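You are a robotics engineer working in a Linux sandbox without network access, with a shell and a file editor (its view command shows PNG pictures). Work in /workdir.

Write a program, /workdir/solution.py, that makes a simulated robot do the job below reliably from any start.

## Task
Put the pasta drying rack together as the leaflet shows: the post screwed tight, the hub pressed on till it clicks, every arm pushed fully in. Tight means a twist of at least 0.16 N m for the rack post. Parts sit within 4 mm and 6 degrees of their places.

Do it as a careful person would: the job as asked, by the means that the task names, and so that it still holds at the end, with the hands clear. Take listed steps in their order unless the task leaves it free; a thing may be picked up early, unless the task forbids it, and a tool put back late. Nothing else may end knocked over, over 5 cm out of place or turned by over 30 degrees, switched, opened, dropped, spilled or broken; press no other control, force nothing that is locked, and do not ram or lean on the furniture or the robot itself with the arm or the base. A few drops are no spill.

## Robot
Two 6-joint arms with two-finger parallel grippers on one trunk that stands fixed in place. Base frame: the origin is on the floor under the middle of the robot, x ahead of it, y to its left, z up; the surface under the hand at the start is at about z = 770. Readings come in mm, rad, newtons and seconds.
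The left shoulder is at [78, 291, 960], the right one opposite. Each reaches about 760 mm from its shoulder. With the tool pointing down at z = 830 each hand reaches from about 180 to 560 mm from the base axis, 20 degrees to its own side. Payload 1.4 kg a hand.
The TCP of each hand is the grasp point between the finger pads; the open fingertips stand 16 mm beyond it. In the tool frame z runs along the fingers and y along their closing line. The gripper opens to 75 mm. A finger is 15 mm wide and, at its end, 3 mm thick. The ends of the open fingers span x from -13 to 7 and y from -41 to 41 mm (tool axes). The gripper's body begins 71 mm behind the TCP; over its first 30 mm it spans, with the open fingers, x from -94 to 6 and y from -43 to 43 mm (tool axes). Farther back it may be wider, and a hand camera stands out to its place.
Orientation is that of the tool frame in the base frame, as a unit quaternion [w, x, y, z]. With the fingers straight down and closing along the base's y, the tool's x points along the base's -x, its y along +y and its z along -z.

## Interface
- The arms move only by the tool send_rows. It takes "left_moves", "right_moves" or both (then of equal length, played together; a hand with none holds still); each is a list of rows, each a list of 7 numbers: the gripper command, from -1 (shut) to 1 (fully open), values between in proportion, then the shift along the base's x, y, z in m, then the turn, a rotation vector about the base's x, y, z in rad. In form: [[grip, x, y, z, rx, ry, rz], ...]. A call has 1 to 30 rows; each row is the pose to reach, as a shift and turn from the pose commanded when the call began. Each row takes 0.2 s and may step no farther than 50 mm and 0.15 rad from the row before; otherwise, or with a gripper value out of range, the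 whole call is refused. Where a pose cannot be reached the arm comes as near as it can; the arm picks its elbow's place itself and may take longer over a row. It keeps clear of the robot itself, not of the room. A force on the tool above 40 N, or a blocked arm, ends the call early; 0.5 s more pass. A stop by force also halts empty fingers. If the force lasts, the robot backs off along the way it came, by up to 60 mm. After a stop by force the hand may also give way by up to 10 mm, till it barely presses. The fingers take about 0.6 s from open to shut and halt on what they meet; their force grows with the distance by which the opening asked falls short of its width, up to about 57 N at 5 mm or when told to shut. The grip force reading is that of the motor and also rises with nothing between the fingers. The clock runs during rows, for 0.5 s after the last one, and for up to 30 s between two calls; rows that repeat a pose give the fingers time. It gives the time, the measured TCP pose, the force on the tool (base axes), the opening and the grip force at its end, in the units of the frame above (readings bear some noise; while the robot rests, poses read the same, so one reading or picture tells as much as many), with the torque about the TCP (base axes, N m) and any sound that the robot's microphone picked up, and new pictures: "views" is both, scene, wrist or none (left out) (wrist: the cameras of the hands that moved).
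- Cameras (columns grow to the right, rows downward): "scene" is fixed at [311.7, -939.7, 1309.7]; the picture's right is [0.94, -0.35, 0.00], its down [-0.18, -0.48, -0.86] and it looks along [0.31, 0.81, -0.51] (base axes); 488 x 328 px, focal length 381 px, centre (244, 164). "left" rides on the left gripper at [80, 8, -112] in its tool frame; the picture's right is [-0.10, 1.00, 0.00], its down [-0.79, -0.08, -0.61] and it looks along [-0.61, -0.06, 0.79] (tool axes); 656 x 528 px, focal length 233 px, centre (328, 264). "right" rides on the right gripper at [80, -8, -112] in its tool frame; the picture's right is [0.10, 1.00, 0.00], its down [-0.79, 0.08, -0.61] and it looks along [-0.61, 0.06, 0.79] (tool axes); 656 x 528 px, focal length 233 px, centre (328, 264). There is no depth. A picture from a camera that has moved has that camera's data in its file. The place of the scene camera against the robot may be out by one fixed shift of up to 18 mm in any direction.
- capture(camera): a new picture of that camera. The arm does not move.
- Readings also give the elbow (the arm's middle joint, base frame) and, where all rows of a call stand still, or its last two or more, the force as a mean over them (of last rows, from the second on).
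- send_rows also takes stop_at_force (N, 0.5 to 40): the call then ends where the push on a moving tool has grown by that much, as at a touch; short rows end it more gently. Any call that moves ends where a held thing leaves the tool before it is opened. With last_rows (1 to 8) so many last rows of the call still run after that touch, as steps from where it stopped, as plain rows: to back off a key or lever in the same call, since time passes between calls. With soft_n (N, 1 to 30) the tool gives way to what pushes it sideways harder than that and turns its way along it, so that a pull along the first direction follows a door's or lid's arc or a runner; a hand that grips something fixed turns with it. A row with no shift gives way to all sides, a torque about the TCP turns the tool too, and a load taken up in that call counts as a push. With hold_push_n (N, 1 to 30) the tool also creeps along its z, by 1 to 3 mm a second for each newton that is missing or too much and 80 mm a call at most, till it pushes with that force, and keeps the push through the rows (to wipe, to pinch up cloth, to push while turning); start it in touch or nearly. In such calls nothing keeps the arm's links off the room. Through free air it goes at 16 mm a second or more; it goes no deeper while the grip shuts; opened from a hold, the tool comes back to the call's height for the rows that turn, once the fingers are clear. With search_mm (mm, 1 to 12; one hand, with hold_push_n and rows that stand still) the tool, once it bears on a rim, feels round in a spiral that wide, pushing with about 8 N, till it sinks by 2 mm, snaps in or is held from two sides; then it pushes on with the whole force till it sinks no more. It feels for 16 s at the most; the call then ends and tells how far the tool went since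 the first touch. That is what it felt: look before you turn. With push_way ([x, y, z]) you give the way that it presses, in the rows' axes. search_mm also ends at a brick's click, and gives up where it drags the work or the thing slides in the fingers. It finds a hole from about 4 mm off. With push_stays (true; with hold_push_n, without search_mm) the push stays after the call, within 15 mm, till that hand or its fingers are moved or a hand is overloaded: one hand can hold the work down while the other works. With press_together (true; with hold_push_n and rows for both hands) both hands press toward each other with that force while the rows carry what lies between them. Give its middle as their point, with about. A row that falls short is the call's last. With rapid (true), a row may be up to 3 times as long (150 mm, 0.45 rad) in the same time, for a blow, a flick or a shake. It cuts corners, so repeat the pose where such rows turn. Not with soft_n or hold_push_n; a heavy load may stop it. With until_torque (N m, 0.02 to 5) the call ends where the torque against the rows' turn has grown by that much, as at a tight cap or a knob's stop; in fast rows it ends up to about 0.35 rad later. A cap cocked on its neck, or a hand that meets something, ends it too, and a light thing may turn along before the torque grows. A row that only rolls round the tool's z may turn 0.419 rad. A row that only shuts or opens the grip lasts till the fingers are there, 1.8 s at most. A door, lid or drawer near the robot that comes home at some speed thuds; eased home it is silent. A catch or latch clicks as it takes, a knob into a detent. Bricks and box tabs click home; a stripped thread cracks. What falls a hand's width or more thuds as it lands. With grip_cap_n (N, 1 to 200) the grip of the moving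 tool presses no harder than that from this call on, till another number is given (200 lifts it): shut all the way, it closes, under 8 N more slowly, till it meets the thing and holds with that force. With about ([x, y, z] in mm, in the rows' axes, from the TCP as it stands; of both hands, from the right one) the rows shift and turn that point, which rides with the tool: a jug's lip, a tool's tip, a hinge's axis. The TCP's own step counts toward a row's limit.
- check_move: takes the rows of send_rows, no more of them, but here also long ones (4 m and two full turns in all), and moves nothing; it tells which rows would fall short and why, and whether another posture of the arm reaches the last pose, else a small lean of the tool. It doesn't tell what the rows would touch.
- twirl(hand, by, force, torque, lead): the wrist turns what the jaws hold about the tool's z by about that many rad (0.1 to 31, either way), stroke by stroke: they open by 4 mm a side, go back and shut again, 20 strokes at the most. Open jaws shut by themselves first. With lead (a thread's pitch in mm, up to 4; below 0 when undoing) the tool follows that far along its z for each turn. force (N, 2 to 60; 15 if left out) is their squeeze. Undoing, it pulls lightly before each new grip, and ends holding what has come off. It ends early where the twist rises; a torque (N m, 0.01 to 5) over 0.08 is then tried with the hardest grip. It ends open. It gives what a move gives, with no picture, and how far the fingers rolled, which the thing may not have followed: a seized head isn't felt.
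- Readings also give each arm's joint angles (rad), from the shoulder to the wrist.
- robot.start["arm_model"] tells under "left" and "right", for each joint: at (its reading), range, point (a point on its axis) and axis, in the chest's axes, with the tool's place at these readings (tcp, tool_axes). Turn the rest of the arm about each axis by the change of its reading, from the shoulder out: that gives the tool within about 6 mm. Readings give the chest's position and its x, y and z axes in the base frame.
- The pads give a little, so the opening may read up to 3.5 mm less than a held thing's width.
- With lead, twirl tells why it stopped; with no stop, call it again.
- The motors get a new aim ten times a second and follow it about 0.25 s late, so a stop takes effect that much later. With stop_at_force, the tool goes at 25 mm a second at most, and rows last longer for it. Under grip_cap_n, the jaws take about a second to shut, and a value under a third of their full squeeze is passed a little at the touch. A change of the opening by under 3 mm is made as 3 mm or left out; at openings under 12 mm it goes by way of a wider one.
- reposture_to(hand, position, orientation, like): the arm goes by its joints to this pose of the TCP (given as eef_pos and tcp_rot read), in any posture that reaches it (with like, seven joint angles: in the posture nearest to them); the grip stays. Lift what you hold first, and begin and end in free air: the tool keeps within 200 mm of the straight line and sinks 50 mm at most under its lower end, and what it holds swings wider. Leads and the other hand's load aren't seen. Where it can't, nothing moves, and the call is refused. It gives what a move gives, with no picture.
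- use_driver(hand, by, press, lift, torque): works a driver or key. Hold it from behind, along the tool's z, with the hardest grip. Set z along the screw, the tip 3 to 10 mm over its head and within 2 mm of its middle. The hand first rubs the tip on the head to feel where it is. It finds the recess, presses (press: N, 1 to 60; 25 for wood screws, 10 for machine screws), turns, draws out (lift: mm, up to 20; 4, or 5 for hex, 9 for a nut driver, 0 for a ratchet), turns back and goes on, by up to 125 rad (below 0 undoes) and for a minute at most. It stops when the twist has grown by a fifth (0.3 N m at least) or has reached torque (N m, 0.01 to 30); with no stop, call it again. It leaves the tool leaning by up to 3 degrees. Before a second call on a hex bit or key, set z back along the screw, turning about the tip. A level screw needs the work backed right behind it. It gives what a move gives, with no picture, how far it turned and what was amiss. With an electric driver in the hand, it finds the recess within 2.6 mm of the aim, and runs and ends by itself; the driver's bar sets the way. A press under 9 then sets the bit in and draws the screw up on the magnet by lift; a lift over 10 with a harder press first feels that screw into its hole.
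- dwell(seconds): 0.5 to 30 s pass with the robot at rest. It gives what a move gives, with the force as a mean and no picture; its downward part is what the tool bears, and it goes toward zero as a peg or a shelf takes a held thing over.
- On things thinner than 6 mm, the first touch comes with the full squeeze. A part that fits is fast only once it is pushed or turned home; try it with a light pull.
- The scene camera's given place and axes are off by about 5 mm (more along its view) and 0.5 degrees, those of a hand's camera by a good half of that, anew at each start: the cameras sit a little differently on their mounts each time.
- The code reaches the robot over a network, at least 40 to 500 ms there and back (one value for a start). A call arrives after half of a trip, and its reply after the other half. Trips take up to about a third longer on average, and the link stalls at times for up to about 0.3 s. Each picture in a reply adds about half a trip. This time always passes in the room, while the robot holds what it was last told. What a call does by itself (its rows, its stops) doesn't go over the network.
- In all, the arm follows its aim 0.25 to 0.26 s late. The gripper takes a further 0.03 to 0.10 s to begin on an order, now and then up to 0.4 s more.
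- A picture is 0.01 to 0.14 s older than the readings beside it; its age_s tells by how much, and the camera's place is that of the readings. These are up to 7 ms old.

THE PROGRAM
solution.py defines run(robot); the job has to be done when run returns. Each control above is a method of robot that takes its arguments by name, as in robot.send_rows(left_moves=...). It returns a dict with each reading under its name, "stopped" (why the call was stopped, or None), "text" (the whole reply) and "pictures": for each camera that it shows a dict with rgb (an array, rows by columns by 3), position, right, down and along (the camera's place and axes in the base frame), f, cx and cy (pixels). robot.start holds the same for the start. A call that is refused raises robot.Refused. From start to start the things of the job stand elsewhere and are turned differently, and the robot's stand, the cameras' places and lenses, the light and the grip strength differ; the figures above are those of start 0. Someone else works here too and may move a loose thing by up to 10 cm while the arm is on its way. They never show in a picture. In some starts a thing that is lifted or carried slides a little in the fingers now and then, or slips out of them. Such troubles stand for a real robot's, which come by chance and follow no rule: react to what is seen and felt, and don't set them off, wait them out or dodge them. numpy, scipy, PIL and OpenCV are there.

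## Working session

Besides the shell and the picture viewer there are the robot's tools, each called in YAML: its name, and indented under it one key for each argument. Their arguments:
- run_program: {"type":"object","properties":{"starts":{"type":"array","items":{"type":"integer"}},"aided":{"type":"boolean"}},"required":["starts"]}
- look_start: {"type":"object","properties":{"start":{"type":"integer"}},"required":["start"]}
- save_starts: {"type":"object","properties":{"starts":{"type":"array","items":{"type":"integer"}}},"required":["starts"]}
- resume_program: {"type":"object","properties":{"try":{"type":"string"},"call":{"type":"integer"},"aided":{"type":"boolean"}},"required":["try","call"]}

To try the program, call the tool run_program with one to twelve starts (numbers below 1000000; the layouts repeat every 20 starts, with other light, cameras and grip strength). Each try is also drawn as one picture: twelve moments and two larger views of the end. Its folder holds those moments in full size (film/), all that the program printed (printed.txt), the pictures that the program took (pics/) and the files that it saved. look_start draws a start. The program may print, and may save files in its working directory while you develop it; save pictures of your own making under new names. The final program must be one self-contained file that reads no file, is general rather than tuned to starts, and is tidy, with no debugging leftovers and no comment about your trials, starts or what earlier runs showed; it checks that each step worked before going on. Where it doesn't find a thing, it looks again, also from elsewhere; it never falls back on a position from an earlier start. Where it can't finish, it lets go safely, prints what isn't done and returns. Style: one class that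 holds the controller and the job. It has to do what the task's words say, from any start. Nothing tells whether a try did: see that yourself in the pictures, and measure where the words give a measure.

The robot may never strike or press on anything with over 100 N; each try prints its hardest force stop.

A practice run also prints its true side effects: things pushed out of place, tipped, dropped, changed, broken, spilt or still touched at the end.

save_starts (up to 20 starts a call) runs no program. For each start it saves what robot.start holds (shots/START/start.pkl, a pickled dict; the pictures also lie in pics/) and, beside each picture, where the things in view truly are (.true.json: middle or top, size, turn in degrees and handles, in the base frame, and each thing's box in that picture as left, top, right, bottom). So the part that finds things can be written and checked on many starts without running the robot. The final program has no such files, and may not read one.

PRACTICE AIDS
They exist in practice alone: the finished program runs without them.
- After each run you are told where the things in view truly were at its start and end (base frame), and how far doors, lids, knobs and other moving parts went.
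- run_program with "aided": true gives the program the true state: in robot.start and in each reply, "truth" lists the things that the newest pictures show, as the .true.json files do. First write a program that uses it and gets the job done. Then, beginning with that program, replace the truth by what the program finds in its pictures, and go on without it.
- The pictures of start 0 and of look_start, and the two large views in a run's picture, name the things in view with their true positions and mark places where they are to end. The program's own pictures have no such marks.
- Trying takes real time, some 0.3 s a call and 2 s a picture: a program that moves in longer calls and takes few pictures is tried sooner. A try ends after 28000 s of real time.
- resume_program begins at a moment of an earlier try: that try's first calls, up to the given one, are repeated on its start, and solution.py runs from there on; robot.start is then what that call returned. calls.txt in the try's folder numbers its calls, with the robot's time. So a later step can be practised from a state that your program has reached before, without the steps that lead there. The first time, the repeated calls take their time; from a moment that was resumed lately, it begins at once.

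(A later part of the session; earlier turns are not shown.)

```bash
cd /workdir && cat src/e_ctl.py
```

```text
# ---------------------------------------------------------------- the controller and the job

BOARD_LEVEL, BOARD_THICKNESS = 779.0, 9.5
ROOM = 35.0                                                       # the clearance that a travelling hand tries to keep
MISREAD = np.repeat([0.3, 3.5], 3) * DEG                          # how far a joint may be from its reading
PLAY = 0.4 * DEG                                                  # how far a joint may differ from its corrected reading
CLEAR, LIKELY, FAINT = 0.7, 0.6, 0.35                             # shares of an outline that must be found
WIDE, NEAR = (14, 9, 6, 4, 2.5, 2), (6, 4, 2.5, 2)                # bands in which edges are sought

# A stance is (distance before a target, height over it, pitch in degrees).
OVERVIEWS = [((550, 320), (80, 230, 74)), ((500, -10), (110, 240, 70)), ((580, 95), (150, 120, 45))]
SEARCH_STANCES = [(80, 200, 72), (130, 200, 62), (180, 200, 55), (120, 300, 55), (200, 300, 45)]
STUD_STANCES = [(90, 66, 40), (120, 75, 35), (160, 90, 30)]
TENON_STANCES = [(130, 7, 25), (160, 15, 30), (200, 20, 25)]
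RACK_STANCES = [(110, 70, 45), (160, 70, 45), (200, 70, 35)]

# The holds by which the rack is turned, with their height over the board and the pull that lightens it.
POST_HOLD = Record(height=100.0, pitch=15 * DEG, width=27.0, lift=3.0, tolerance=(5, 20))
KNOB_HOLD = Record(height=POST_SEAT + POST_SHOULDER + KNOB_GRIP + 1, pitch=40 * DEG, width=26.4, lift=4.5, tolerance=(4, 3))
FOOT_TORQUE = 1.0                                                 # N m with which the foot turns on the board
TIGHT = 0.7                                                       # N m: far more than is asked, and than friction can feign
PRESS_REACH, WORK_REACH = 455.0, 495.0                            # the rack from the nearer shoulder: for the hub, for the arms
HANDY = 450.0                                                     # how far from its shoulder a hand picks things up best
POST_GRIPS = [(88, 90), (96, 86), (104, 82), (82, 90), (115, 76)]  # distance and pitch, such that the camera clears the board
ARM_GRIP = 97.5                                                   # from an arm's nose
ARM_FORCES = (10, 10, 10, 11, 11, 12, 12, 13, 13, 13)
MOST_SETBACKS = 20
OUTWARD = 8 * DEG                                                 # how far the hands at the hub lean apart


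class RackBuilder:
    """Controls both arms and does the job. A setback is raised as a RuntimeError, and the step is then tried anew.

    Each part has a parent (the board, a hand or another part) and its local pose in that parent. An arm's true joints
    are its readings, plus an offset found at the outset, plus the slack that its last picture showed.
    """

    def __init__(self, robot):
        self.robot, self.now, self.heard = robot, robot.start, ""
        self.hands = [self.make_hand(index, name, side) for index, (name, side) in enumerate((("left", 1), ("right", -1)))]
        self.board = Record(name="board", parent=None, local=frame(Z * BOARD_LEVEL), kind=Record(middle=ZERO), area=None, cradles=[])
        names = ["foot", "post", "hub"] + [f"arm {k + 1}" for k in range(8)]
        self.parts = [Record(name=name, kind=KINDS[name.split()[0]], parent=self.board, local=None, lost=True,
                             fast=False, seat=None, troubles=0, misses=0, pushes=0) for name in names]
        self.foot, self.post, self.hub, *self.arms = self.parts
        self.work_place, self.inspected = None, False

    def make_hand(self, index, name, side):
        chest = frame(self.now["chest position"], axes_from(*self.now["chest axes"]))
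        chain = make_chain(self.now["arm_model"][name], chest)
        tool = pose_from(self.now[name + "_eef_pos"], self.now[name + "_tcp_rot"])
        plumb = solve(chain, tool_frame(chain.points[0] + [300, 0, 100], 0.0, np.pi / 2), chain.at, chain.low, chain.high)[0]
        return Record(name=name, index=index, side=side, chain=chain, base=chain.points[0], plumb=plumb,
                      mount=inverse(tool) @ make_view(self.now["pictures"][name]).pose, offset=np.zeros(6), shift=ZERO,
                      slack=np.zeros(6), aim=None, adrift=True, landing=None, opening=75.0, hold=None)

    def set_offset(self, hand, offset):
        """The wrist's offsets turn the tool, but the readings are gauged to be right at the TCP when it hangs plumb."""
        hand.offset = offset
        hand.shift = (forward(hand.chain, hand.plumb) - forward(hand.chain, hand.plumb + offset * np.repeat([0, 1], 3)))[:3, 3]

    # ------------------------------------------------------------ where things are

    def call(self, control, **arguments):
        self.now = getattr(self.robot, control)(**arguments)
        self.heard += "".join(line for line in self.now["text"].splitlines() if line.startswith("heard"))

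    def joints(self, hand):
        """The joint readings, sharpened by the finer reading of the tool's pose."""
        coarse = np.array(self.now[hand.name + "_joint angles"])[JOINTS]
        tool = pose_from(self.now[hand.name + "_eef_pos"], self.now[hand.name + "_tcp_rot"])
        weight = np.array([8, 8, 8, 1000, 1000, 1000.0])
        miss = step_between(forward(hand.chain, coarse), tool) * weight
        slopes = jacobian(hand.chain, coarse) * weight[:, None]
        return coarse + np.linalg.solve(slopes.T @ slopes + 1500 ** 2 * np.eye(6), slopes.T @ miss)

    def tool(self, hand, joints=None, slack=None):
        joints, slack = self.joints(hand) if joints is None else joints, hand.slack if slack is None else slack
        return shifted(forward(hand.chain, joints + hand.offset + slack), hand.shift)

    def gap(self, hand):
        return self.now[hand.name + "_finger_gap"]

    def other(self, hand):
        return self.hands[1 - hand.index]

    def by_distance(self, place):
        return sorted(self.hands, key=lambda hand: level_distance(hand.base, place))

    def pose(self, thing, tools=None):
        if thing in self.hands:
            return self.tool(thing) if tools is None else tools[thing.index]
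        return thing.local if thing.parent is None else self.pose(thing.parent, tools) @ thing.local

    def middle(self, part):
        return carry(self.pose(part), part.kind.middle)

    def level(self):
        return self.board.local[2, 3]

    def floor(self, place):
        """The height of the board there, or of the table beside it."""
        return self.level() - BOARD_THICKNESS * (not sample(self.board.area, cells_of(place[None, None])).item())

    def balls(self, part):
        return carry_beads(self.pose(part), part.kind.beads)

    def attach(self, part, parent):
        part.local, part.parent = inverse(self.pose(parent)) @ self.pose(part), parent

    def held(self, hand):
        return next((part for part in self.parts if part.parent is hand), None)

    def rides_on(self, part, thing):
        return part is thing or part in self.parts and self.rides_on(part.parent, thing)

    def known(self):
        lost = [part for part in self.parts if part.lost]
        return [part for part in self.parts if not any(self.rides_on(part, other) for other in lost)]

    def rack(self):
        """The foot with all that has been put onto it."""
        return [part for part in self.parts if self.rides_on(part, self.foot)]

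    # ------------------------------------------------------------ reach and room

    def solve(self, hand, pose, seed=None):
        """The joint readings at which the tool comes nearest to the pose, and by how many mm it misses."""
        error = hand.offset + hand.slack
        seed = self.joints(hand) if seed is None else seed
        joints, miss = solve(hand.chain, shifted(pose, -hand.shift), seed + error, hand.chain.low + error, hand.chain.high + error)
        return joints - error, miss

    def reach(self, hand, pose, seed=None):
        joints, miss = self.solve(hand, pose, seed)
        if miss > 6:
            raise RuntimeError(f"the {hand.name} hand cannot reach {pose[:3, 3].round()}")
        return joints

    def clearance(self, hand, spare=(), opening=None, floor=None):
        """A function that tells how far the hand and its load, at a tool pose, stay from all but the spared things."""
        load, other = self.held(hand), self.other(hand)
        own = [hand_beads(load.kind.width if load else opening or hand.opening)]
        own = np.vstack(own + [carry_beads(load.local, load.kind.beads)] if load else own)
        others = np.vstack([self.balls(part) for part in self.known() if part not in (load, *spare)]
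                           + [carry_beads(self.tool(other), hand_beads(other.opening) + [0, 0, 0, 15])] * (other not in spare)
                           + [beads(0, [hand.base])])

        def room(tool):
            balls = carry_beads(tool, own)
            return min(gaps_between(balls, others).min(), (balls[:, 2] - balls[:, 3]).min() - (floor or self.level()))
        return room

    def can_reach(self, hand, *poses, spare=0.1):
        """Whether the hand reaches the poses with so much of the elbow's bend to spare."""
        return all(miss < 1.5 and joints[2] > STRAIGHTEST + spare for joints, miss in (self.solve(hand, pose) for pose in poses))

    def facing(self, hand, target, stance, outward=0.0):
        """The tool's pose in a stance toward the target, swung by so many degrees away from the other hand."""
        distance, height, pitch = stance
        yaw = bearing(target - hand.base) - hand.side * outward * DEG
        return tool_frame(target - distance * heading(yaw) + Z * height, yaw, pitch * DEG)

    def viewpoint(self, hand, target, stances):
        """The first pose in one of the stances toward the target that the hand reaches with room to spare, or None."""
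        room = self.clearance(hand)
        poses = (self.facing(hand, target, stance, outward) for stance in stances for outward in (15, 30, 0, 45))
        return next((pose for pose in poses if room(pose) > 15 and self.can_reach(hand, pose)), None)

    # ------------------------------------------------------------ moves

    def take_command(self, hand):
        """Gives the arm an aim that is known exactly: the pose in which it stands."""
        hand.aim = np.clip(self.joints(hand), hand.chain.low, hand.chain.high)
        pose = forward(hand.chain, hand.aim)
        try:
            self.call("reposture_to", hand=hand.name, position=pose[:3, 3].tolist(), like=np.insert(hand.aim, 2, 0).tolist(),
                      orientation=np.roll(Rotation.from_matrix(pose[:3, :3]).as_quat(), 1).tolist())
            hand.adrift = False
        except self.robot.Refused:
            hand.adrift = True

    def play(self, *tracks, may_stop=False, **options):
        """Plays (hand, joint aims) tracks of equal length together, adding rows wherever a step is too long."""
        tracks = [(hand, np.clip([hand.aim, *aims], hand.chain.low, hand.chain.high)) for hand, aims in tracks]
        marks, times = np.arange(len(tracks[0][1])), []
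        for k in marks[:-1]:
            steps = [step_between(forward(hand.chain, aims[k]), forward(hand.chain, aims[k + 1])) for hand, aims in tracks]
            pieces = int(max(max(length(step[:3]) / 44, length(step[3:]) / 0.135) for step in steps)) + 1
            times += list(k + np.arange(1, pieces + 1) / pieces)
        for first in range(0, len(times), 30):
            moves = {}
            for hand, aims in tracks:
                start = forward(hand.chain, hand.aim)
                rows = np.column_stack([np.interp(times[first:first + 30], marks, column) for column in aims.T])
                steps = np.array([step_between(start, forward(hand.chain, row)) for row in rows]) / [1000, 1000, 1000, 1, 1, 1]
                moves[hand.name + "_moves"] = np.insert(steps, 0, hand.opening / 37.5 - 1, axis=1).tolist()
                hand.aim = rows[-1]
            self.call("send_rows", **moves, **options)
            trouble = self.now["stopped"] or ("out of reach" in self.now["text"] and "a row was out of reach")
            if trouble:
                for hand, _ in tracks:
                    self.take_command(hand)
                if may_stop:
                    return False
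                raise RuntimeError(trouble)
        return True

    def set_opening(self, hand, opening):
        if min(opening, 75.0) != hand.opening:
            hand.opening = min(opening, 75.0)
            self.play((hand, [hand.aim]))

    def give(self, hand, joints, force=ZERO, torque=ZERO, point=ZERO):
        """How far the joints give when the hand exerts a force (N) at a point of the tool, and a torque (N m)."""
        return jacobian(hand.chain, joints + hand.offset, point).T @ np.r_[force / 1000, torque] / STIFFNESS

    def twist(self, hand):
        """The torque about the upright through the TCP that the strain in the joints stands for."""
        joints = self.joints(hand)
        likely = np.array([0.004, 0.004, 0.004, 0.3, 0.3, 2.0])
        slopes = jacobian(hand.chain, joints + hand.offset).T * likely / (STIFFNESS * DEAD_BAND)[:, None]
        return likely[5] * np.linalg.solve(slopes.T @ slopes + np.eye(6), slopes.T @ ((hand.aim - joints) / DEAD_BAND))[5]

    def neutral(self, hand, joints):
        """The aim at which the joints would rest there under the hand's load, were there no friction."""
        load = self.held(hand)
        return joints + self.give(hand, joints, Z * load.kind.weight, point=carry(load.local, load.kind.middle)) if load else joints

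    def relax(self, *hands):
        self.play(*[(hand, [self.neutral(hand, self.joints(hand))] * 2) for hand in hands])

    def follow(self, hand, path, **wrench):
        """Takes the joints along the path, leading each by its dead band while it moves."""
        reached, lead, aims = self.joints(hand), np.zeros(6), []
        for joints in path:
            moving = np.abs(joints - reached) > 0.15 * DEG
            lead, reached = np.where(moving, np.sign(joints - reached), lead), np.where(moving, joints, reached)
            aims.append(self.neutral(hand, joints) + lead * DEAD_BAND + self.give(hand, joints, **wrench))
        self.play((hand, aims + [aims[-1]] * 2 + [self.neutral(hand, path[-1])]))

    def move(self, hand, *poses, pace=25.0, **wrench):
        """Takes the tool through the poses in straight lines, as far as it reaches."""
        path, start = [self.joints(hand)], self.tool(hand)
        for end in poses:
            for pose in poses_between(start, end, pace):
                path.append(self.solve(hand, pose, path[-1])[0])
            start = end
        self.follow(hand, path[1:-1] + [(path[-2] + path[-1]) / 2, path[-1]], **wrench)

    def withdraw(self, hand, distance):
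        tool = self.tool(hand)
        self.move(hand, shifted(tool, -distance * tool[:3, 2]))

    def travel(self, hand, goal):
        """Takes the tool to the goal by the shortest way that keeps clear of the parts and of the other hand."""
        if hand.adrift:
            self.take_command(hand)
        hand.landing, room = None, self.clearance(hand)
        nodes = [self.joints(hand), self.reach(hand, goal)]
        for joints, pose in zip(list(nodes), (self.tool(hand), goal)):
            back = 90 * unit((hand.base - pose[:3, 3]) * [1, 1, 0])
            up = Z * max(60.0, self.level() + 300 - pose[2, 3])
            nodes += [self.solve(hand, shifted(pose, shift), joints)[0] for shift in (Z * 70, up, back + Z * 40, back + up)]
        nodes.append(self.solve(hand, self.resting(hand))[0])

        def leg(start, end):
            step = step_between(self.tool(hand, nodes[start]), self.tool(hand, nodes[end]))
            count = int(max(length(step[:3]) / 32, length(step[3:]) / 0.12, np.abs(nodes[end] - nodes[start]).max() / 0.15)) + 1
            return np.linspace(nodes[start], nodes[end], count + 1)

        costs, least = np.zeros((2, len(nodes), len(nodes)))
        for start, end in zip(*np.triu_indices(len(nodes), 1)):
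            rooms = np.array([room(self.tool(hand, joints)) for joints in leg(start, end)])
            costs[start, end] = len(rooms) + np.sum((np.maximum(ROOM - rooms, 0) / 6) ** 2)
            least[start, end] = least[end, start] = rooms.min()
        following = shortest_path(costs, directed=False, indices=1, return_predecessors=True)[1]
        path, start = [], 0
        while start != 1:
            if least[start, following[start]] < min(3, room(self.tool(hand)), room(goal)) - 3:
                raise RuntimeError(f"the {hand.name} hand has no clear way to {goal[:3, 3].round()}")
            path += list(leg(start, following[start]))
            start = following[start]
        self.follow(hand, path[1:-1] + [(path[-2] + path[-1]) / 2, path[-1]])

    def resting(self, hand):
        return tool_frame(np.array([330, hand.side * 380, self.level() + 230]), 0.0, 65 * DEG)

    def park(self, hand):
        if length(self.tool(hand)[:3, 3] - self.resting(hand)[:3, 3]) > 40:
            self.travel(hand, self.resting(hand))

    def land(self, hand, goal, way, beyond=0.0):
        """Runs up to the goal along the way, and beyond it, with every joint sliding so that friction acts alike each time.

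        What the joints fall short of a goal in free air is made up for in the landings that follow.
        """
        start = self.joints(hand)
        there, past = (self.reach(hand, shifted(goal, way * distance)) for distance in (0, beyond))
        run_up = there - self.solve(hand, shifted(goal, -15 * way), there)[0]
        gain = 0.6 if hand.landing else 1.0
        hand.landing = hand.landing or Record(sides=np.where(run_up < -0.3 * DEG, -1.0, 1.0), fix=np.zeros(6))
        sides = hand.landing.sides
        back = there - sides * np.maximum(np.abs(run_up), np.repeat([0.8, 1.6], 3) * DEG)
        aims = [self.neutral(hand, start + (back - start) * share) + np.sign(back - start) * DEAD_BAND for share in (0.5, 1, 1, 1)]
        aims += [self.neutral(hand, joints) + sides * DEAD_BAND for joints in [*np.linspace(back, there, 5), (there + past) / 2, past, past]]
        self.play((hand, aims + hand.landing.fix))
        if not beyond:
            hand.landing.fix = hand.landing.fix + gain * (past - self.joints(hand))

    def land_within(self, hand, goal, way, tolerance):
        """Lands up to three times, till the TCP is within the (level, upright) tolerance of the goal."""
        for _ in range(3):
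            miss = self.tool(hand)[:3, 3] - goal[:3, 3]
            if length(miss[:2]) > tolerance[0] or abs(miss[2]) > tolerance[1]:
                self.land(hand, goal, way)
```

```bash
cd /workdir && cat src/f_see.py && sed -n 280,292p src/g_job.py
```

```text
    # ------------------------------------------------------------ seeing

    def shoot(self, *hands):
        """New pictures from these hands, with the state of both hands at that moment."""
        self.play(*[(hand, [hand.aim]) for hand in hands], views="wrist")
        return Record(views=[(hand, make_view(self.now["pictures"][hand.name])) for hand in hands],
                      joints=[self.joints(hand) for hand in self.hands], slack=[hand.slack for hand in self.hands],
                      grippers=[gripper_shape(self.gap(hand)) for hand in self.hands])

    def tools_at(self, moment):
        return [self.tool(*state) for state in zip(self.hands, moment.joints, moment.slack)]

    def camera_at(self, moment):
        hand = moment.views[0][0]
        return self.tools_at(moment)[hand.index] @ hand.mount

    def adjust(self, moments, measured, loose, widths, play=PLAY, misread=0.0):
        """Fits the joints and the loose (thing, doubt) pairs to the edges of the measured parts.

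        Nothing changes until the result's accept() is called.
        """
        parts = measured + [part for part in self.known() if part not in measured]
        shots = [(k, hand, view) for k, moment in enumerate(moments) for hand, view in moment.views]
        spread = np.zeros((1 + len(moments), 2, 6))
        spread[0] = misread
        for k, hand, _ in shots:
            spread[1 + k, hand.index] = play
        spread = np.vstack([spread.reshape(-1, 6)] + [amount for _, amount in loose])
        state = np.vstack([hand.offset for hand in self.hands] + [moment.slack for moment in moments] + [np.zeros((len(loose), 6))])
        free, before = spread > 0, [thing.local for thing, _ in loose]

        def apply(x):
            values = state.copy()
            values[free] = x
            values = iter(values)
            for hand in self.hands:
                self.set_offset(hand, next(values))
            for moment in moments:
                moment.slack = [next(values), next(values)]
            for (thing, _), local in zip(loose, before):
                thing.local = varied(local, next(values), thing.kind.middle)

        def place(x):
            apply(x)
            tools = [self.tools_at(moment) for moment in moments]
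            return np.array([inverse(tools[k][hand.index] @ hand.mount) @ np.array([self.pose(part, tools[k]) for part in parts] + tools[k])
                             for k, hand, _ in shots])

        shapes = [[part.kind.shape for part in parts] + moments[k].grippers for k, _, _ in shots]
        result = fit([view for _, _, view in shots], shapes, len(measured), place, spread[free], widths, state[free])
        result.accept, result.undo = lambda: apply(result.x), lambda: apply(state[free])
        result.undo()
        return result

    def slide_to_ends(self, moment, part, amount):
        """Moves the part along its axis to where its outline fits best, if its ends are found there."""
        local, shifts, fits, scores = part.local, np.arange(-part.kind.slide, part.kind.slide + 1, 4.0), [], []
        if part.parent in self.parts:
            shifts = shifts[shifts >= min(0, self.depth(part) - part.seat.depth - 2)]
        for shift in shifts:
            part.local = local @ frame(Z * shift)
            fits.append(self.adjust([moment], [part], [(part, amount)], (9, 5, 2.5), 0.0))
            misses = fits[-1].shown[0] - fits[-1].matched[0] + fits[-1].ends_shown[0]
            scores.append(fits[-1].ends_matched[0] - 0.4 * misses - 2 * bool(shift))
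        best, part.local = fits[np.argmax(scores)], local
        if has_ends(best, 0):
            best.accept()

    def look(self, hands, loose, widths=NEAR, measured=None, least=FAINT):
        """Measures the loose (part, doubt) pairs in new pictures, and returns those parts that it didn't recognise.

        Until the first of them fits, it is also tried from the edges of its doubt. And as a part's sides fit wherever
        it has slid along its axis, ends that are not found are sought along it.
        """
        moment, measured, (subject, amount) = self.shoot(*hands), measured or self.known(), loose[0]
        families = np.array([[self.rides_on(part, thing) for part in measured] for thing, _ in loose])
        steps = [np.zeros(6)] + [far * step for far in (3, -3, 7, -7) for step in np.diag(amount)[[5, 4, 3, 0, 1]] if step.any()]
        local, first = subject.local, self.adjust([moment], measured, loose, widths)
        best = first
        for step in steps:
            if share_found(best, families)[0] < CLEAR:
                subject.local = varied(local, step, subject.kind.middle)
                result = self.adjust([moment], measured, [(thing, 2 * spread) for thing, spread in loose], WIDE)
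                if share_found(result, families)[0] > share_found(best, families)[0] + 0.03:
                    best = result
        sliding = [(part, spread) for part, spread in loose if spread[2] > 0.6]
        for part, spread in sliding:
            if not has_ends(best, measured.index(part)):
                best.accept()
                self.slide_to_ends(moment, part, spread)
                best = self.adjust([moment], measured, loose, NEAR)
        first.undo()
        unseen = [part for (part, _), share in zip(loose, share_found(best, families)) if share <= least]
        unseen += [part for part, _ in sliding if best.ends_matched[measured.index(part)] < 0.3 * best.ends_shown[measured.index(part)] - 1]
        if subject not in unseen:
            best.accept()
            for hand in hands:
                hand.slack = moment.slack[hand.index]
        return unseen

    def check_way_round(self, hand):
        """From afar the post's tenon is easily missed, so a close look asks whether the post fits better end for end."""
        moment, local, fits = self.shoot(hand), self.post.local, []
        for pose in (local @ frame(Z * POST_SHOULDER, turn(X * np.pi)), local):
            self.post.local = pose
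            fits.append(self.adjust([moment], [self.post], [(self.post, self.post.kind.loose)], WIDE))
        reversed_score, score = (2 * result.matched[0] - result.shown[0] for result in fits)
        if reversed_score > score + 5:
            fits[0].accept()
            raise RuntimeError("the post lies the other way round")

    def confirm(self, hands, loose, widths=NEAR, measured=None):
        """Looks, and gives a part up as lost if it is neither seen in its place nor in a hand."""
        for part in self.look(hands, loose, widths, measured):
            part.lost = part.parent is self.board
            raise RuntimeError(f"the {part.name} is not seen where it should be")

    def plan_at(self, moment, height, slant=1.9):
        hand, view = moment.views[0]
        tool, gripper = self.tools_at(moment)[hand.index], moment.grippers[hand.index]
        return plan_of(view, tool @ hand.mount, tool, gripper, self.level() + height, slant)

    def is_taken(self, part):
        """Whether the part would lie mostly inside another one."""
        balls, others = self.balls(part), [self.balls(other) for other in self.known() if other is not part]
        return bool(others) and np.mean(gaps_between(balls, np.vstack(others)).min(axis=1) < -balls[:, 3] / 2) > 0.4

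    def sight(self, moment, part, fallen):
        """Poses in which the lost part's outline fits a patch of its stuff in the picture, each with the share that fits.

        A part that may have fallen is also sought farther out, tilted, and on top of something.
        """
        kind, last, slack, sightings = part.kind, part.local, moment.slack, []
        plan, eye = self.plan_at(moment, kind.height, 2.5 if fallen else 1.9), carry(inverse(self.board.local), self.camera_at(moment)[:3, 3])
        for _, place, yaw in find_patches(plan, kind)[:12] if plan else []:
            if part is self.foot and last is not None:
                yaw = bearing(last[:3, 0])
            rises = (0, 15) if fallen and kind.fallen.any() else (0,)
            for angle, rise, widths in product(yaw + np.array(kind.yaws) * DEG, rises, (WIDE, NEAR)):
                part.local = lying(kind, place + (eye - place) * rise / eye[2], angle, kind.height)
                if not self.is_taken(part):
                    result = self.adjust([moment], [part], [(part, 2 * kind.loose + fallen * kind.fallen)], widths, 0.7 * PLAY)
                    result.accept()
                    sightings.append((likeness(result, 0), part.local))
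                    moment.slack = slack
        part.local = last
        return sightings

    def spot_lost(self, moments, fallen=False):
        for kind in KINDS.values():
            lost = [part for part in self.parts if part.lost and part.kind is kind]
            sightings = [one for moment in moments for one in self.sight(moment, lost[0], fallen)] if lost else []
            for share, local in sorted(sightings, key=lambda one: -one[0]):
                if lost and share > kind.sure:
                    part, last = lost[0], lost[0].local
                    part.local = local
                    if self.is_taken(part):
                        part.local = last
                    else:
                        lost.pop(0).lost = False

    def calibrate_mount(self, hand, moments):
        """Finds how the camera sits on the hand from the outline of the open fingers."""
        views = [view for moment in moments for owner, view in moment.views if owner is hand]
        result = fit(views, [[OPEN_FINGERS]] * len(views), 1, lambda x: np.array([[inverse(nudged(hand.mount, x))]] * len(views)),
                     doubt(2.5, 2.5, 2.5, 0.25, 0.25, 0.25), WIDE)
        hand.mount = nudged(hand.mount, result.x)

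    def calibrate_roughly(self, moments):
        """Finds the joints' offsets with which the rays to the landmarks of the room meet."""
        landmarks = [find_landmarks(view, moment.grippers[hand.index], inverse(hand.mount))
                     for moment in moments for hand, view in moment.views]
        pairs = [(a, b, shared_rays(landmarks[a], landmarks[b])) for a, b in combinations(range(len(moments)), 2)]

        def misses(guess):
            for hand, offset in zip(self.hands, guess.reshape(2, 6)):
                self.set_offset(hand, offset)
            cameras = [self.camera_at(moment) for moment in moments]
            return np.concatenate([ray_misses(cameras[a], cameras[b], rays) for a, b, rays in pairs])

        offsets = np.zeros(12)
        for scale in np.geomspace(10, 0.5, 12):
            offsets = settle(misses, offsets, np.tile(MISREAD, 2), 0.5, [scale] * 3, 1.0)[0]
        misses(offsets)

    def calibrate_finely(self, moments):
        """Finds the parts in the pictures, and fits them and the joints' offsets to all the pictures at once."""
        self.spot_lost(moments)
        parts = self.known()
        if parts:
            loose = [(part, part.kind.loose) for part in parts] + [(self.board, doubt(z=3))]
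            result = self.adjust(moments, parts, loose, WIDE, 0.7 * PLAY, MISREAD)
            result.accept()
            for part, share in zip(parts, share_found(result, np.eye(len(parts)))):
                part.lost = share < LIKELY

    def survey(self):
        """Looks over the work area with both hands, corrects their cameras and joints by it, and finds the parts."""
        moments = []
        for hand in self.hands:
            self.take_command(hand)
        for hand in self.hands:
            for (x, y), stance in OVERVIEWS:
                self.travel(hand, self.facing(hand, np.array([x, hand.side * y, self.level()]), stance))
                moments.append(self.shoot(hand))
            self.park(hand)
            self.calibrate_mount(hand, moments)
        self.calibrate_roughly(moments)
        for _ in range(3):
            self.calibrate_finely(moments)
        self.board.area = board_area([self.plan_at(moment, 0) for moment in moments])
        self.search()
        self.board.cradles = [self.balls(part) + [0, 0, 0, 12] for part in self.known() if part.kind.lies]

    def search(self):
        """Looks for the lost parts, first where they were last and then all over the work area."""
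        targets = [self.middle(part) for part in self.parts if part.lost and part.local is not None]
        targets += [np.array([x, side * y, 0.0]) for (x, y), _ in OVERVIEWS for side in (-1, 1)]
        for target in targets:
            for hand in self.by_distance(target):
                if not any(part.lost for part in self.parts):
                    return
                pose = self.viewpoint(hand, np.r_[target[:2], self.level()], SEARCH_STANCES)
                if pose is not None and not self.held(hand):
                    self.travel(hand, pose)
                    self.take_stock(self.shoot(hand))
                    self.park(hand)

    def take_stock(self, moment):
        """Checks the loose parts that the picture shows well, and looks in it for the lost ones."""
        parts = self.known()
        if parts:
            result = self.adjust([moment], parts, [], WIDE)
            result.accept()
            for part, shown, matched in zip(parts, result.shown, result.matched):
                part.lost = part.parent is self.board and shown > 30 and matched < 0.2 * shown
        self.spot_lost([moment], fallen=True)

        wrench = dict(force=Z * hold.lift + shift / 25, torque=-Z * FOOT_TORQUE) if self.post.fast else dict(force=-Z * 1.5)
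        self.swing(hand, before, yaw, shift, **wrench)
        twist = -self.twist(hand)
        self.relax(hand)
        if self.post.fast or twist > TIGHT:
            after = self.tool(hand)
            self.foot.local = nudged(self.foot.local, np.r_[after[:2, 3] - before[:2, 3], ZERO, wrap(yaw_of(after) - yaw_of(before))])
        return twist

    def let_go(self, hand):
        if hand.hold:
            self.set_opening(hand, 70.0)
            hand.hold = None
```

```bash
cd /workdir && cat src/b_shapes.py src/z_dev.py tmp/t_full.py tmp/drop_base.py; tail -20 tmp/t_drop.py
```

```text
# ---------------------------------------------------------------- shapes

def ring(radius, height, count=16, phase=0.0):
    angle = phase + 2 * np.pi * np.arange(count) / count
    return np.column_stack([radius * np.cos(angle), radius * np.sin(angle), np.full(count, float(height))])


def box(x, y, z):
    return np.array([[a, b, c] for a in x for b in y for c in z], float)


def solid(points):
    """The points' convex hull: its faces as rows (normal, offset), and a ball around it."""
    middle = points.mean(axis=0)
    return Record(faces=np.unique(ConvexHull(points).equations.round(6), axis=0), middle=middle,
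                  radius=np.linalg.norm(points - middle, axis=1).max() + 2)


def line_edge(start, end, spacing=3.0):
    """Rows (point, step to the next point) along a straight edge."""
    count = max(2, int(length(end - start) / spacing))
    share = (np.arange(count)[:, None] + 0.5) / count
    return np.hstack([start + share * (end - start), np.tile((end - start) / count, (count, 1))])


def round_edge(radius, height, pose=np.eye(4), spacing=3.0):
    count = max(16, int(2 * np.pi * radius / spacing))
    points = ring(radius, height, count)
    return np.hstack([carry(pose, points), np.cross(Z * 2 * np.pi / count, points) @ pose[:3, :3].T])


def turned_shape(*pieces):
    """A shape turned about its z axis. Each convex piece is a list of (radius, z) from its bottom up."""
    rims = []
    for piece in pieces:
        slopes = np.vstack([[1, 0], np.diff(piece, axis=0), [-1, 0]])
        rims += [Record(radius=radius, z=z, slopes=slopes[k:k + 2], edge=round_edge(radius, z, spacing=min(3.0, radius / 3)))
                 for k, (radius, z) in enumerate(piece)]
    return Record(rims=rims, edges=[], solids=[solid(np.vstack([ring(r, z, 32) for r, z in piece])) for piece in pieces])


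def hub_shape(knob, flat, bottom, top, hole):
    shape = turned_shape(knob)
    low, high = (ring(flat / np.cos(np.pi / 8), z, 8, np.pi / 8) for z in (bottom, top))
    shape.solids.append(solid(np.vstack([low, high])))
    for k in range(8):
        shape.edges += [line_edge(low[k - 1], low[k]), line_edge(high[k - 1], high[k]), line_edge(low[k], high[k]),
                        round_edge(hole, flat, rod_frame(Z * (bottom + top) / 2, k * np.pi / 4), 2.0)]
    return shape


def finger_outline(*lines):
    return Record(rims=[], solids=[], edges=[line_edge(np.multiply(a, [1, side, 1]), np.multiply(b, [1, side, 1]), 1.5)
                                             for line in lines for a, b in zip(line, line[1:]) for side in (-1, 1)])


def gripper_shape(gap):
    """The fingers and the body of a gripper, in the tool frame."""
    tip = [[7, 0, 16], [-9, 0, 14], [7, 2, 16], [-9, 2, 14]]
    knee = [[8, 0, -16], [-28, 0, -16], [8, 6, -16], [-28, 4, -16]]
    root = [[10, 0, -55], [-56, 0, -55], [10, 20, -55], [-56, 10, -55], [8, 0, -72], [8, 23, -72], [-94, 0, -72], [-94, 23, -72]]
    fingers = [(np.array(points, float) + Y * gap / 2) * [1, side, 1] for points in (tip + knee, knee + root) for side in (-1, 1)]
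    barrel = np.vstack([ring(33, z, 12) for z in (-90, -200)]) - X * 44
    return Record(solids=[solid(points) for points in fingers + [box((-94, 8), (-45, 45), (-60, -100)), barrel]])


def fingertips(gap):
    return box((-9, 7), (-gap / 2 - 2, gap / 2 + 2), [16])


def edges_seen_from(shape, eye):
    """The shape's fixed edges, and its outline as seen from the eye."""
    edges = list(shape.edges)
    away = np.hypot(eye[0], eye[1])
    for rim in shape.rims:
        outward = rim.edge[:, :2] @ eye[:2] / rim.radius - rim.radius
        below, above = (outward * dz - (eye[2] - rim.z) * dr > 0 for dr, dz in rim.slopes)
        edges.append(rim.edge[below != above])
        widening, rise = rim.slopes[1]
        if widening == 0 and away > rim.radius * 1.05:
            for side in (-1, 1):
                start = rim.radius * heading(bearing(eye) + side * np.arccos(rim.radius / away)) + Z * rim.z
                edges.append(line_edge(start, start + Z * rise, min(3.0, rise / 12)))
    return np.vstack(edges)


def beads(radius, points):
    """Balls as rows (x, y, z, radius). They stand in for a body where only its clearance matters."""
    return np.column_stack([points, np.full(len(points), float(radius))])


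def rod_beads(radius, top):
    return beads(radius, np.linspace(radius, top - radius, 15)[:, None] * Z)


def hand_beads(gap):
    """The fingers, the gripper's body, the wrist and the camera on its strut."""
    finger = np.array([[-1, 1, 9, 7], [-3, 2, -5, 9], [-18, 2, -15, 9], [-2, 4, -22, 9], [-10, 8, -42, 17], [-38, 5, -45, 15]])
    return np.vstack([(finger + [0, gap / 2, 0, 0]) * [1, side, 1, 1] for side in (-1, 1)]
                     + [beads(24, box((-72, -43, -14), (-24, 0, 24), [-80])), beads(36, box([-44], [0], (-120, -160, -200))),
                        beads(50, [[-35, 0, -240]]), beads(22, box([80], (-8, 8), [-120])), beads(12, box((20, 48), [0], [-124]))])


def carry_beads(pose, balls):
    return np.column_stack([carry(pose, balls[:, :3]), balls[:, 3]])


def gaps_between(balls, others):
    return cdist(balls[:, :3], others[:, :3]) - balls[:, 3:] - others[:, 3]


OPEN_FINGERS = finger_outline([[6.8, 38.9, 14.5], [8.1, 43.5, -16.0], [9.9, 57.6, -54.4]],
                              [[5.0, 37.5, 14.4], [-7.9, 37.4, 13.0], [-40.0, 37.7, -33.8]])

# The parts. Each has its z along its axis and its origin at the end that goes onto or into another part.
ARM_LENGTH, ARM_RADIUS, ARM_DEPTH = 155.0, 6.0, 20.7
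POST_RADIUS, POST_SHOULDER, POST_TOP = 14.0, 199.8, 214.0
FOOT_RADIUS, FOOT_HEIGHT, POST_SEAT, STUD_TOP, THREAD_START = 85.0, 19.0, 19.5, 34.0, 10.0
HUB_FLAT, HOLE_HEIGHT, KNOB_RADIUS, KNOB_GRIP = 40.0, 13.65, 13.2, 47.0

# A seat is the mouth of a joint, in the part that offers it, with its z outward and the depth of the finished joint.
STUD = Record(name="stud", mouth=frame(Z * STUD_TOP), depth=STUD_TOP - POST_SEAT)
TENON = Record(name="tenon", mouth=frame(Z * POST_TOP), depth=POST_TOP - POST_SHOULDER)
HOLES = [Record(name=f"hole {k + 1}", cross=k % 2, depth=ARM_DEPTH,
                mouth=rod_frame(HUB_FLAT * heading(k * np.pi / 4) + Z * HOLE_HEIGHT, k * np.pi / 4)) for k in range(8)]

# From above, a part shows at about its height over the board as a patch of its stuff, with half sizes between inner
# and outer. It is tried there at each of its yaws, and is sure when so great a share of its outline fits.
# Loose, fallen and slip tell how it may shift on the board, in a fall and in the fingers; slide how far along its axis.
# It is started into its seat with the entry forces, and the fingers seem to go deeper by its spring, in mm per N.
KINDS = {
    "foot": Record(shape=turned_shape([(84, 1), (FOOT_RADIUS, 2.2), (FOOT_RADIUS, 15.4), (81.7, FOOT_HEIGHT)],
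                                      [(3.3, 17), (3.3, 33), (2.3, STUD_TOP)]),
                   beads=beads(10, np.vstack([ring(75, 9, 32), ring(40, 9), Z * 24])), middle=Z * 10, lies=False,
                   stuff="marble", height=12.0, inner=(54, 54), outer=(102, 102), yaws=[0], sure=0.62,
                   loose=doubt(6, 6), fallen=doubt()),
    "post": Record(shape=turned_shape([(13, 0), (POST_RADIUS, 1), (POST_RADIUS, 198.5), (12.8, POST_SHOULDER)],
                                      [(8, 198), (8, 213), (7, POST_TOP)]),
                   beads=rod_beads(POST_RADIUS, POST_TOP), middle=Z * 104, lies=True, period=2 * np.pi,
                   stuff="wood", height=19.0, inner=(90, 9), outer=(126, 30), yaws=[0, 180], sure=0.78,
                   loose=doubt(2, 6, 6, 3, 1), fallen=doubt(6, 0, 0, 0, 3), slip=doubt(2, 1, 4, 1.5, 4), slide=120,
                   width=27.0, opening=60.0, weight=0.9, entry=(3, 5, 7, 9, 11, 13), spring=0.7),
    "hub": Record(shape=hub_shape([(KNOB_RADIUS, 24), (KNOB_RADIUS, 50), (11, 53.7)], 40.1, 0.6, 26.7, 6.6),
                  beads=beads(14, np.vstack([ring(29, 13.5, 8), Z * 40])), middle=Z * 20, lies=False, period=np.pi / 4,
                  stuff="wood", height=16.0, inner=(27, 27), outer=(60, 60), yaws=[0, 15, 30], sure=0.7,
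                  loose=doubt(6, 6, 0.5, 0, 0, 6), fallen=doubt(0, 0, 6, 6, 6), slip=doubt(2, 2, 2, 4, 4, 4), slide=16,
                  width=26.4, opening=60.0, weight=1.1, entry=(1.5, 3, 5, 8, 10), spring=0.3),
    "arm": Record(shape=turned_shape([(4.3, 0), (ARM_RADIUS, 1.8), (ARM_RADIUS, 153.2), (4.3, ARM_LENGTH)]),
                  beads=rod_beads(ARM_RADIUS, ARM_LENGTH), middle=Z * ARM_LENGTH / 2, lies=True, period=np.pi,
                  stuff="wood", height=11.0, inner=(69, 3), outer=(90, 15), yaws=[0], sure=0.78,
                  loose=doubt(2, 4, 6, 3, 1), fallen=doubt(6, 0, 0, 0, 3), slip=doubt(2, 1, 4, 1.5, 4), slide=88,
                  width=11.0, opening=38.0, weight=0.1, entry=(3, 6, 8.5, 10, 12), spring=0.22),
}


def lying(kind, place, yaw, height):
    """The pose of a part that lies over the place; a rod's axis is so high above it."""
    return rod_frame(place + Z * height, yaw) @ frame(-kind.middle) if kind.lies else frame(place, turn(Z * yaw))



# ---------------------------------------------------------------- development harness
import pickle, time, traceback
np.set_printoptions(precision=2, suppress=True, linewidth=220, formatter={'float': lambda v: f'{round(v, 2) + 0:g}'})
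STD = ('stops so far', 't:', 'left_', 'right_', 'chest', 'left joints', 'right joints')


import builtins
LOG = None


def print(*a, **k):
    if LOG is None or (a and isinstance(a[0], str) and a[0].startswith(('Setback', 'Not fitted', 'The rack', '!'))):
        builtins.print(*a, **k)
    if LOG is not None:
        builtins.print(*a, **k, file=LOG, flush=True)


def to_file():
    global LOG
    LOG = open('log.txt', 'w')


class Dev(RackBuilder):
    n = 0

    def call(self, control, **a):
        super().call(control, **a)
        self.n += 1
        o = self.now
        extra = [l for l in o['text'].split('\n') if not l.startswith(STD)]
        if control != 'capture' and (extra or o['stopped']):
            print(('!' if 'thud' in str(extra) or o['stopped'] else '') + f'  [{self.n}] t={o["t"]}', control, str(o['stopped'])[:50], str(extra)[:90])

    def save(self, name):
        pickle.dump({k: v for k, v in self.__dict__.items() if k not in ('robot', 'seen')}, open(name + '.snap', 'wb'))

    @classmethod
    def restore(cls, robot, path):
        s = cls.__new__(cls)
        s.__dict__.update(pickle.load(open(path, 'rb')))
        s.robot = robot
        if robot is not None:
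            s.now = robot.start
        for part in s.parts:
            part.kind = KINDS[part.name.split()[0]]
            part.__dict__.setdefault('misses', 0), part.__dict__.setdefault('pushes', 0)
            part.seat = part.seat and next(x for x in [STUD, TENON] + HOLES if x.name == part.seat.name)
        for hand in s.hands:
            if not hasattr(hand, 'landing'):
                hand.landing = None
            if not hasattr(hand, 'plumb'):
                hand.shift, c = ZERO, hand.chain
                hand.plumb = solve(c, tool_frame(c.points[0] + [300, 0, 100], 0.0, np.pi / 2), c.at, c.low, c.high)[0]
            hand.hold = hand.hold and (POST_HOLD if hand.hold.height < 200 else KNOB_HOLD)
        return s

    def calibrate_roughly(self, moments):
        self.moments = moments
        self.save('survey')
        del self.moments
        super().calibrate_roughly(moments)

    def report(self):
        print('level', round(self.level(), 1), 'offsets', [h.offset / DEG for h in self.hands])
        print(' '.join(f'{p.name[0]}:' + ('lost' if p.lost else ','.join(f'{v:.0f}' for v in self.middle(p))) for p in self.parts))

    def next_step(self):
        step = super().next_step()
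        if step is None:
            return None

        def logged():
            print(f'== {step.__name__} call {self.n} t {self.now["t"]}', 'rack', None if self.foot.local is None else self.centre())
            self.save(f'c{self.n:04d}_{step.__name__}')
            try:
                step()
            except RuntimeError:
                print('   ', [f'{f.name}:{f.lineno}' for f in traceback.extract_tb(__import__('sys').exc_info()[2])][1:], 'call', self.n)
                raise
            if step.__name__ == 'survey':
                self.report()
        return logged

    def adjust(self, moments, measured, loose, *a, **k):
        r = super().adjust(moments, measured, loose, *a, **k)
        self.fits.append((r, measured))
        return r

    fits = []

    def shoot(self, *hands):
        m = self.seen = super().shoot(*hands)
        if self.pending:
            self.spec = self.pending
            self.pending = None
            self.save(f'l{self.n:04d}')
        return m

    pending = None

    def look(self, hands, loose, widths=NEAR, measured=None, least=FAINT):
        self.pending = (hands, loose, widths, measured)
        before = [self.pose(p) for p, _ in loose]
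        locs = [p.local for p, _ in loose]
        del self.fits[:]
        out = super().look(hands, loose, widths, measured, least)
        txt = ''
        for (p, _), l0 in list(zip(loose, locs))[:3]:
            m = measured or self.known()
            r = RackBuilder.adjust(self, [self.seen], m, [], (2,), 1e-5) if not out else max([f[0] for f in self.fits if f[1] == m], key=lambda r: r.matched.sum())
            sh = share_found(r, np.array([self.rides_on(q, p) for q in m]))
            d = inverse(l0) @ p.local
            txt += f' {p.name}:{sh:.2f} e{r.ends_matched[m.index(p)]:.0f}/{r.ends_shown[m.index(p)]:.0f} {np.r_[carry(d, p.kind.middle) - p.kind.middle, turn_of(d[:3, :3]) / DEG].round(1)}'
            if p.seat is not None and p.parent is not self.board and self.owner(p.seat) in self.known():
                q = inverse(self.mouth(p.seat)) @ self.pose(p)
                txt += f' AT {q[:3, 3].round(1)} tilt {(q[:2, 2] / DEG).round(1)}'
        print(f'  [{self.n}] look', ''.join(h.name[0] for h in hands), f'x{len(self.fits)}', txt, 'slack', [round(float(np.abs(h.slack).max() / DEG), 1) for h in hands], 'LOST' if out else '')
        return out

    def land(self, hand, goal, way, beyond=0.0):
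        super().land(hand, goal, way, beyond)
        print(f'  [{self.n}] land', hand.name[0], (self.tool(hand)[:3, 3] - goal[:3, 3] - way * beyond).round(1))

    def push(self, hand, forces):
        out = []
        try:
            for f, d in zip(forces, super().push(hand, forces)):
                out.append(f'{f}:{d:.1f}')
                yield d
        finally:
            print(f'  [{self.n}] push', ' '.join(out))

    def stroke(self, hand, yaw, shift):
        y0, c0 = yaw_of(self.tool(hand)), self.centre()
        tw = super().stroke(hand, yaw, shift)
        print(f'  [{self.n}] stroke {hand.name[0]} {y0 / DEG:.0f}->{yaw / DEG:.0f} got {yaw_of(self.tool(hand)) / DEG:.0f} twist {tw:.2f} shift {shift[:2].round()} moved {(self.centre() - c0)[:2].round()} at {self.centre()[:2].round()}')
        return tw

    def twist(self, hand):
        self.strained = (hand.aim - self.joints(hand)) / DEG
        return super().twist(hand)

MOST_SETBACKS = 8

def run(robot):
    to_file()
    Dev(robot).run()

MOST_SETBACKS = 6


class Dropper(Dev):
    """Practice only: opens the fingers for a moment while a part is carried to its seat."""
    victim, share, rows_open, armed, until = 'post', 0.5, 3, False, None

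    def enter(self, hand, seat, *a):
        part = self.held(hand)
        if self.victim and part.name.startswith(self.victim):
            self.victim, self.armed = None, hand
        super().enter(hand, seat, *a)

    def call(self, control, **a):
        hand = self.armed
        if hand and control == 'send_rows' and len(a.get(hand.name + '_moves', [])) > 6:
            self.armed, key, part = False, hand.name + '_moves', self.held(hand)
            rows = a[key]
            k = int(self.share * (len(rows) - 3))
            rows = [list(r) for r in (rows + [rows[-1]] * 9)[:k + self.rows_open]]
            for r in rows[k:]:
                r[0] = (part.kind.width + 5) / 37.5 - 1
            rows += [[-1] + rows[-1][1:]] * 2
            a[key] = rows
            super().call(control, **a)
            self.take_command(hand)
            print('! let go of', part.name, 'at row', k, 'share', round(self.share, 2), 'tool', self.tool(hand)[:3, 3].round(), 'gap', self.gap(hand))
            raise RuntimeError('let go on purpose')
        super().call(control, **a)

    def next_step(self):
        if self.until and self.until(self):
            return None
        return super().next_step()

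    def save(self, name):
        until, self.until = self.until, None
        super().save(name)
        self.until = until

    def take_stock(self, moment):
        self.moment = moment
        self.save(f's{self.n:04d}')
        del self.moment
        super().take_stock(moment)
        print(f'  [{self.n}] stock', ' '.join(f'{p.name[0]}:' + ('lost' if p.lost else ','.join(f'{v:.0f}' for v in self.middle(p))) for p in self.parts))

    def fetch(self, hand, part, grip):
        t = self.pose(part) @ grip
        print('! fetch', hand.name, part.name, 'at', self.middle(part).round(), 'axis', self.pose(part)[:3, 2].round(2), 'tool z', t[:3, 2].round(2), 'grip', grip[:3, 3].round())
        super().fetch(hand, part, grip)

    def put_down(self, hand):
        part = self.held(hand)
        super().put_down(hand)
        print('! put down', part.name, 'at', self.middle(part).round(), 'axis', self.pose(part)[:3, 2].round(2))


def chance(robot):
    return np.random.default_rng(int(robot.start['pictures']['left']['rgb'].astype(int).sum()))
        t = self.pose(part) @ grip
        print('! fetch', hand.name, part.name, 'at', self.middle(part).round(), 'axis', self.pose(part)[:3, 2].round(2), 'tool z', t[:3, 2].round(2), 'grip', grip[:3, 3].round())
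        super().fetch(hand, part, grip)

    def put_down(self, hand):
        part = self.held(hand)
        super().put_down(hand)
        print('! put down', part.name, 'at', self.middle(part).round(), 'axis', self.pose(part)[:3, 2].round(2))


def chance(robot):
    return np.random.default_rng(int(robot.start['pictures']['left']['rgb'].astype(int).sum()))
MOST_SETBACKS = 3

def run(robot):
    to_file()
    s = Dropper(robot)
    s.victim, s.share, s.rows_open = 'hub', chance(robot).uniform(0.1, 1.0), 3
    s.until = lambda s: s.hub.fast
    s.run()
```

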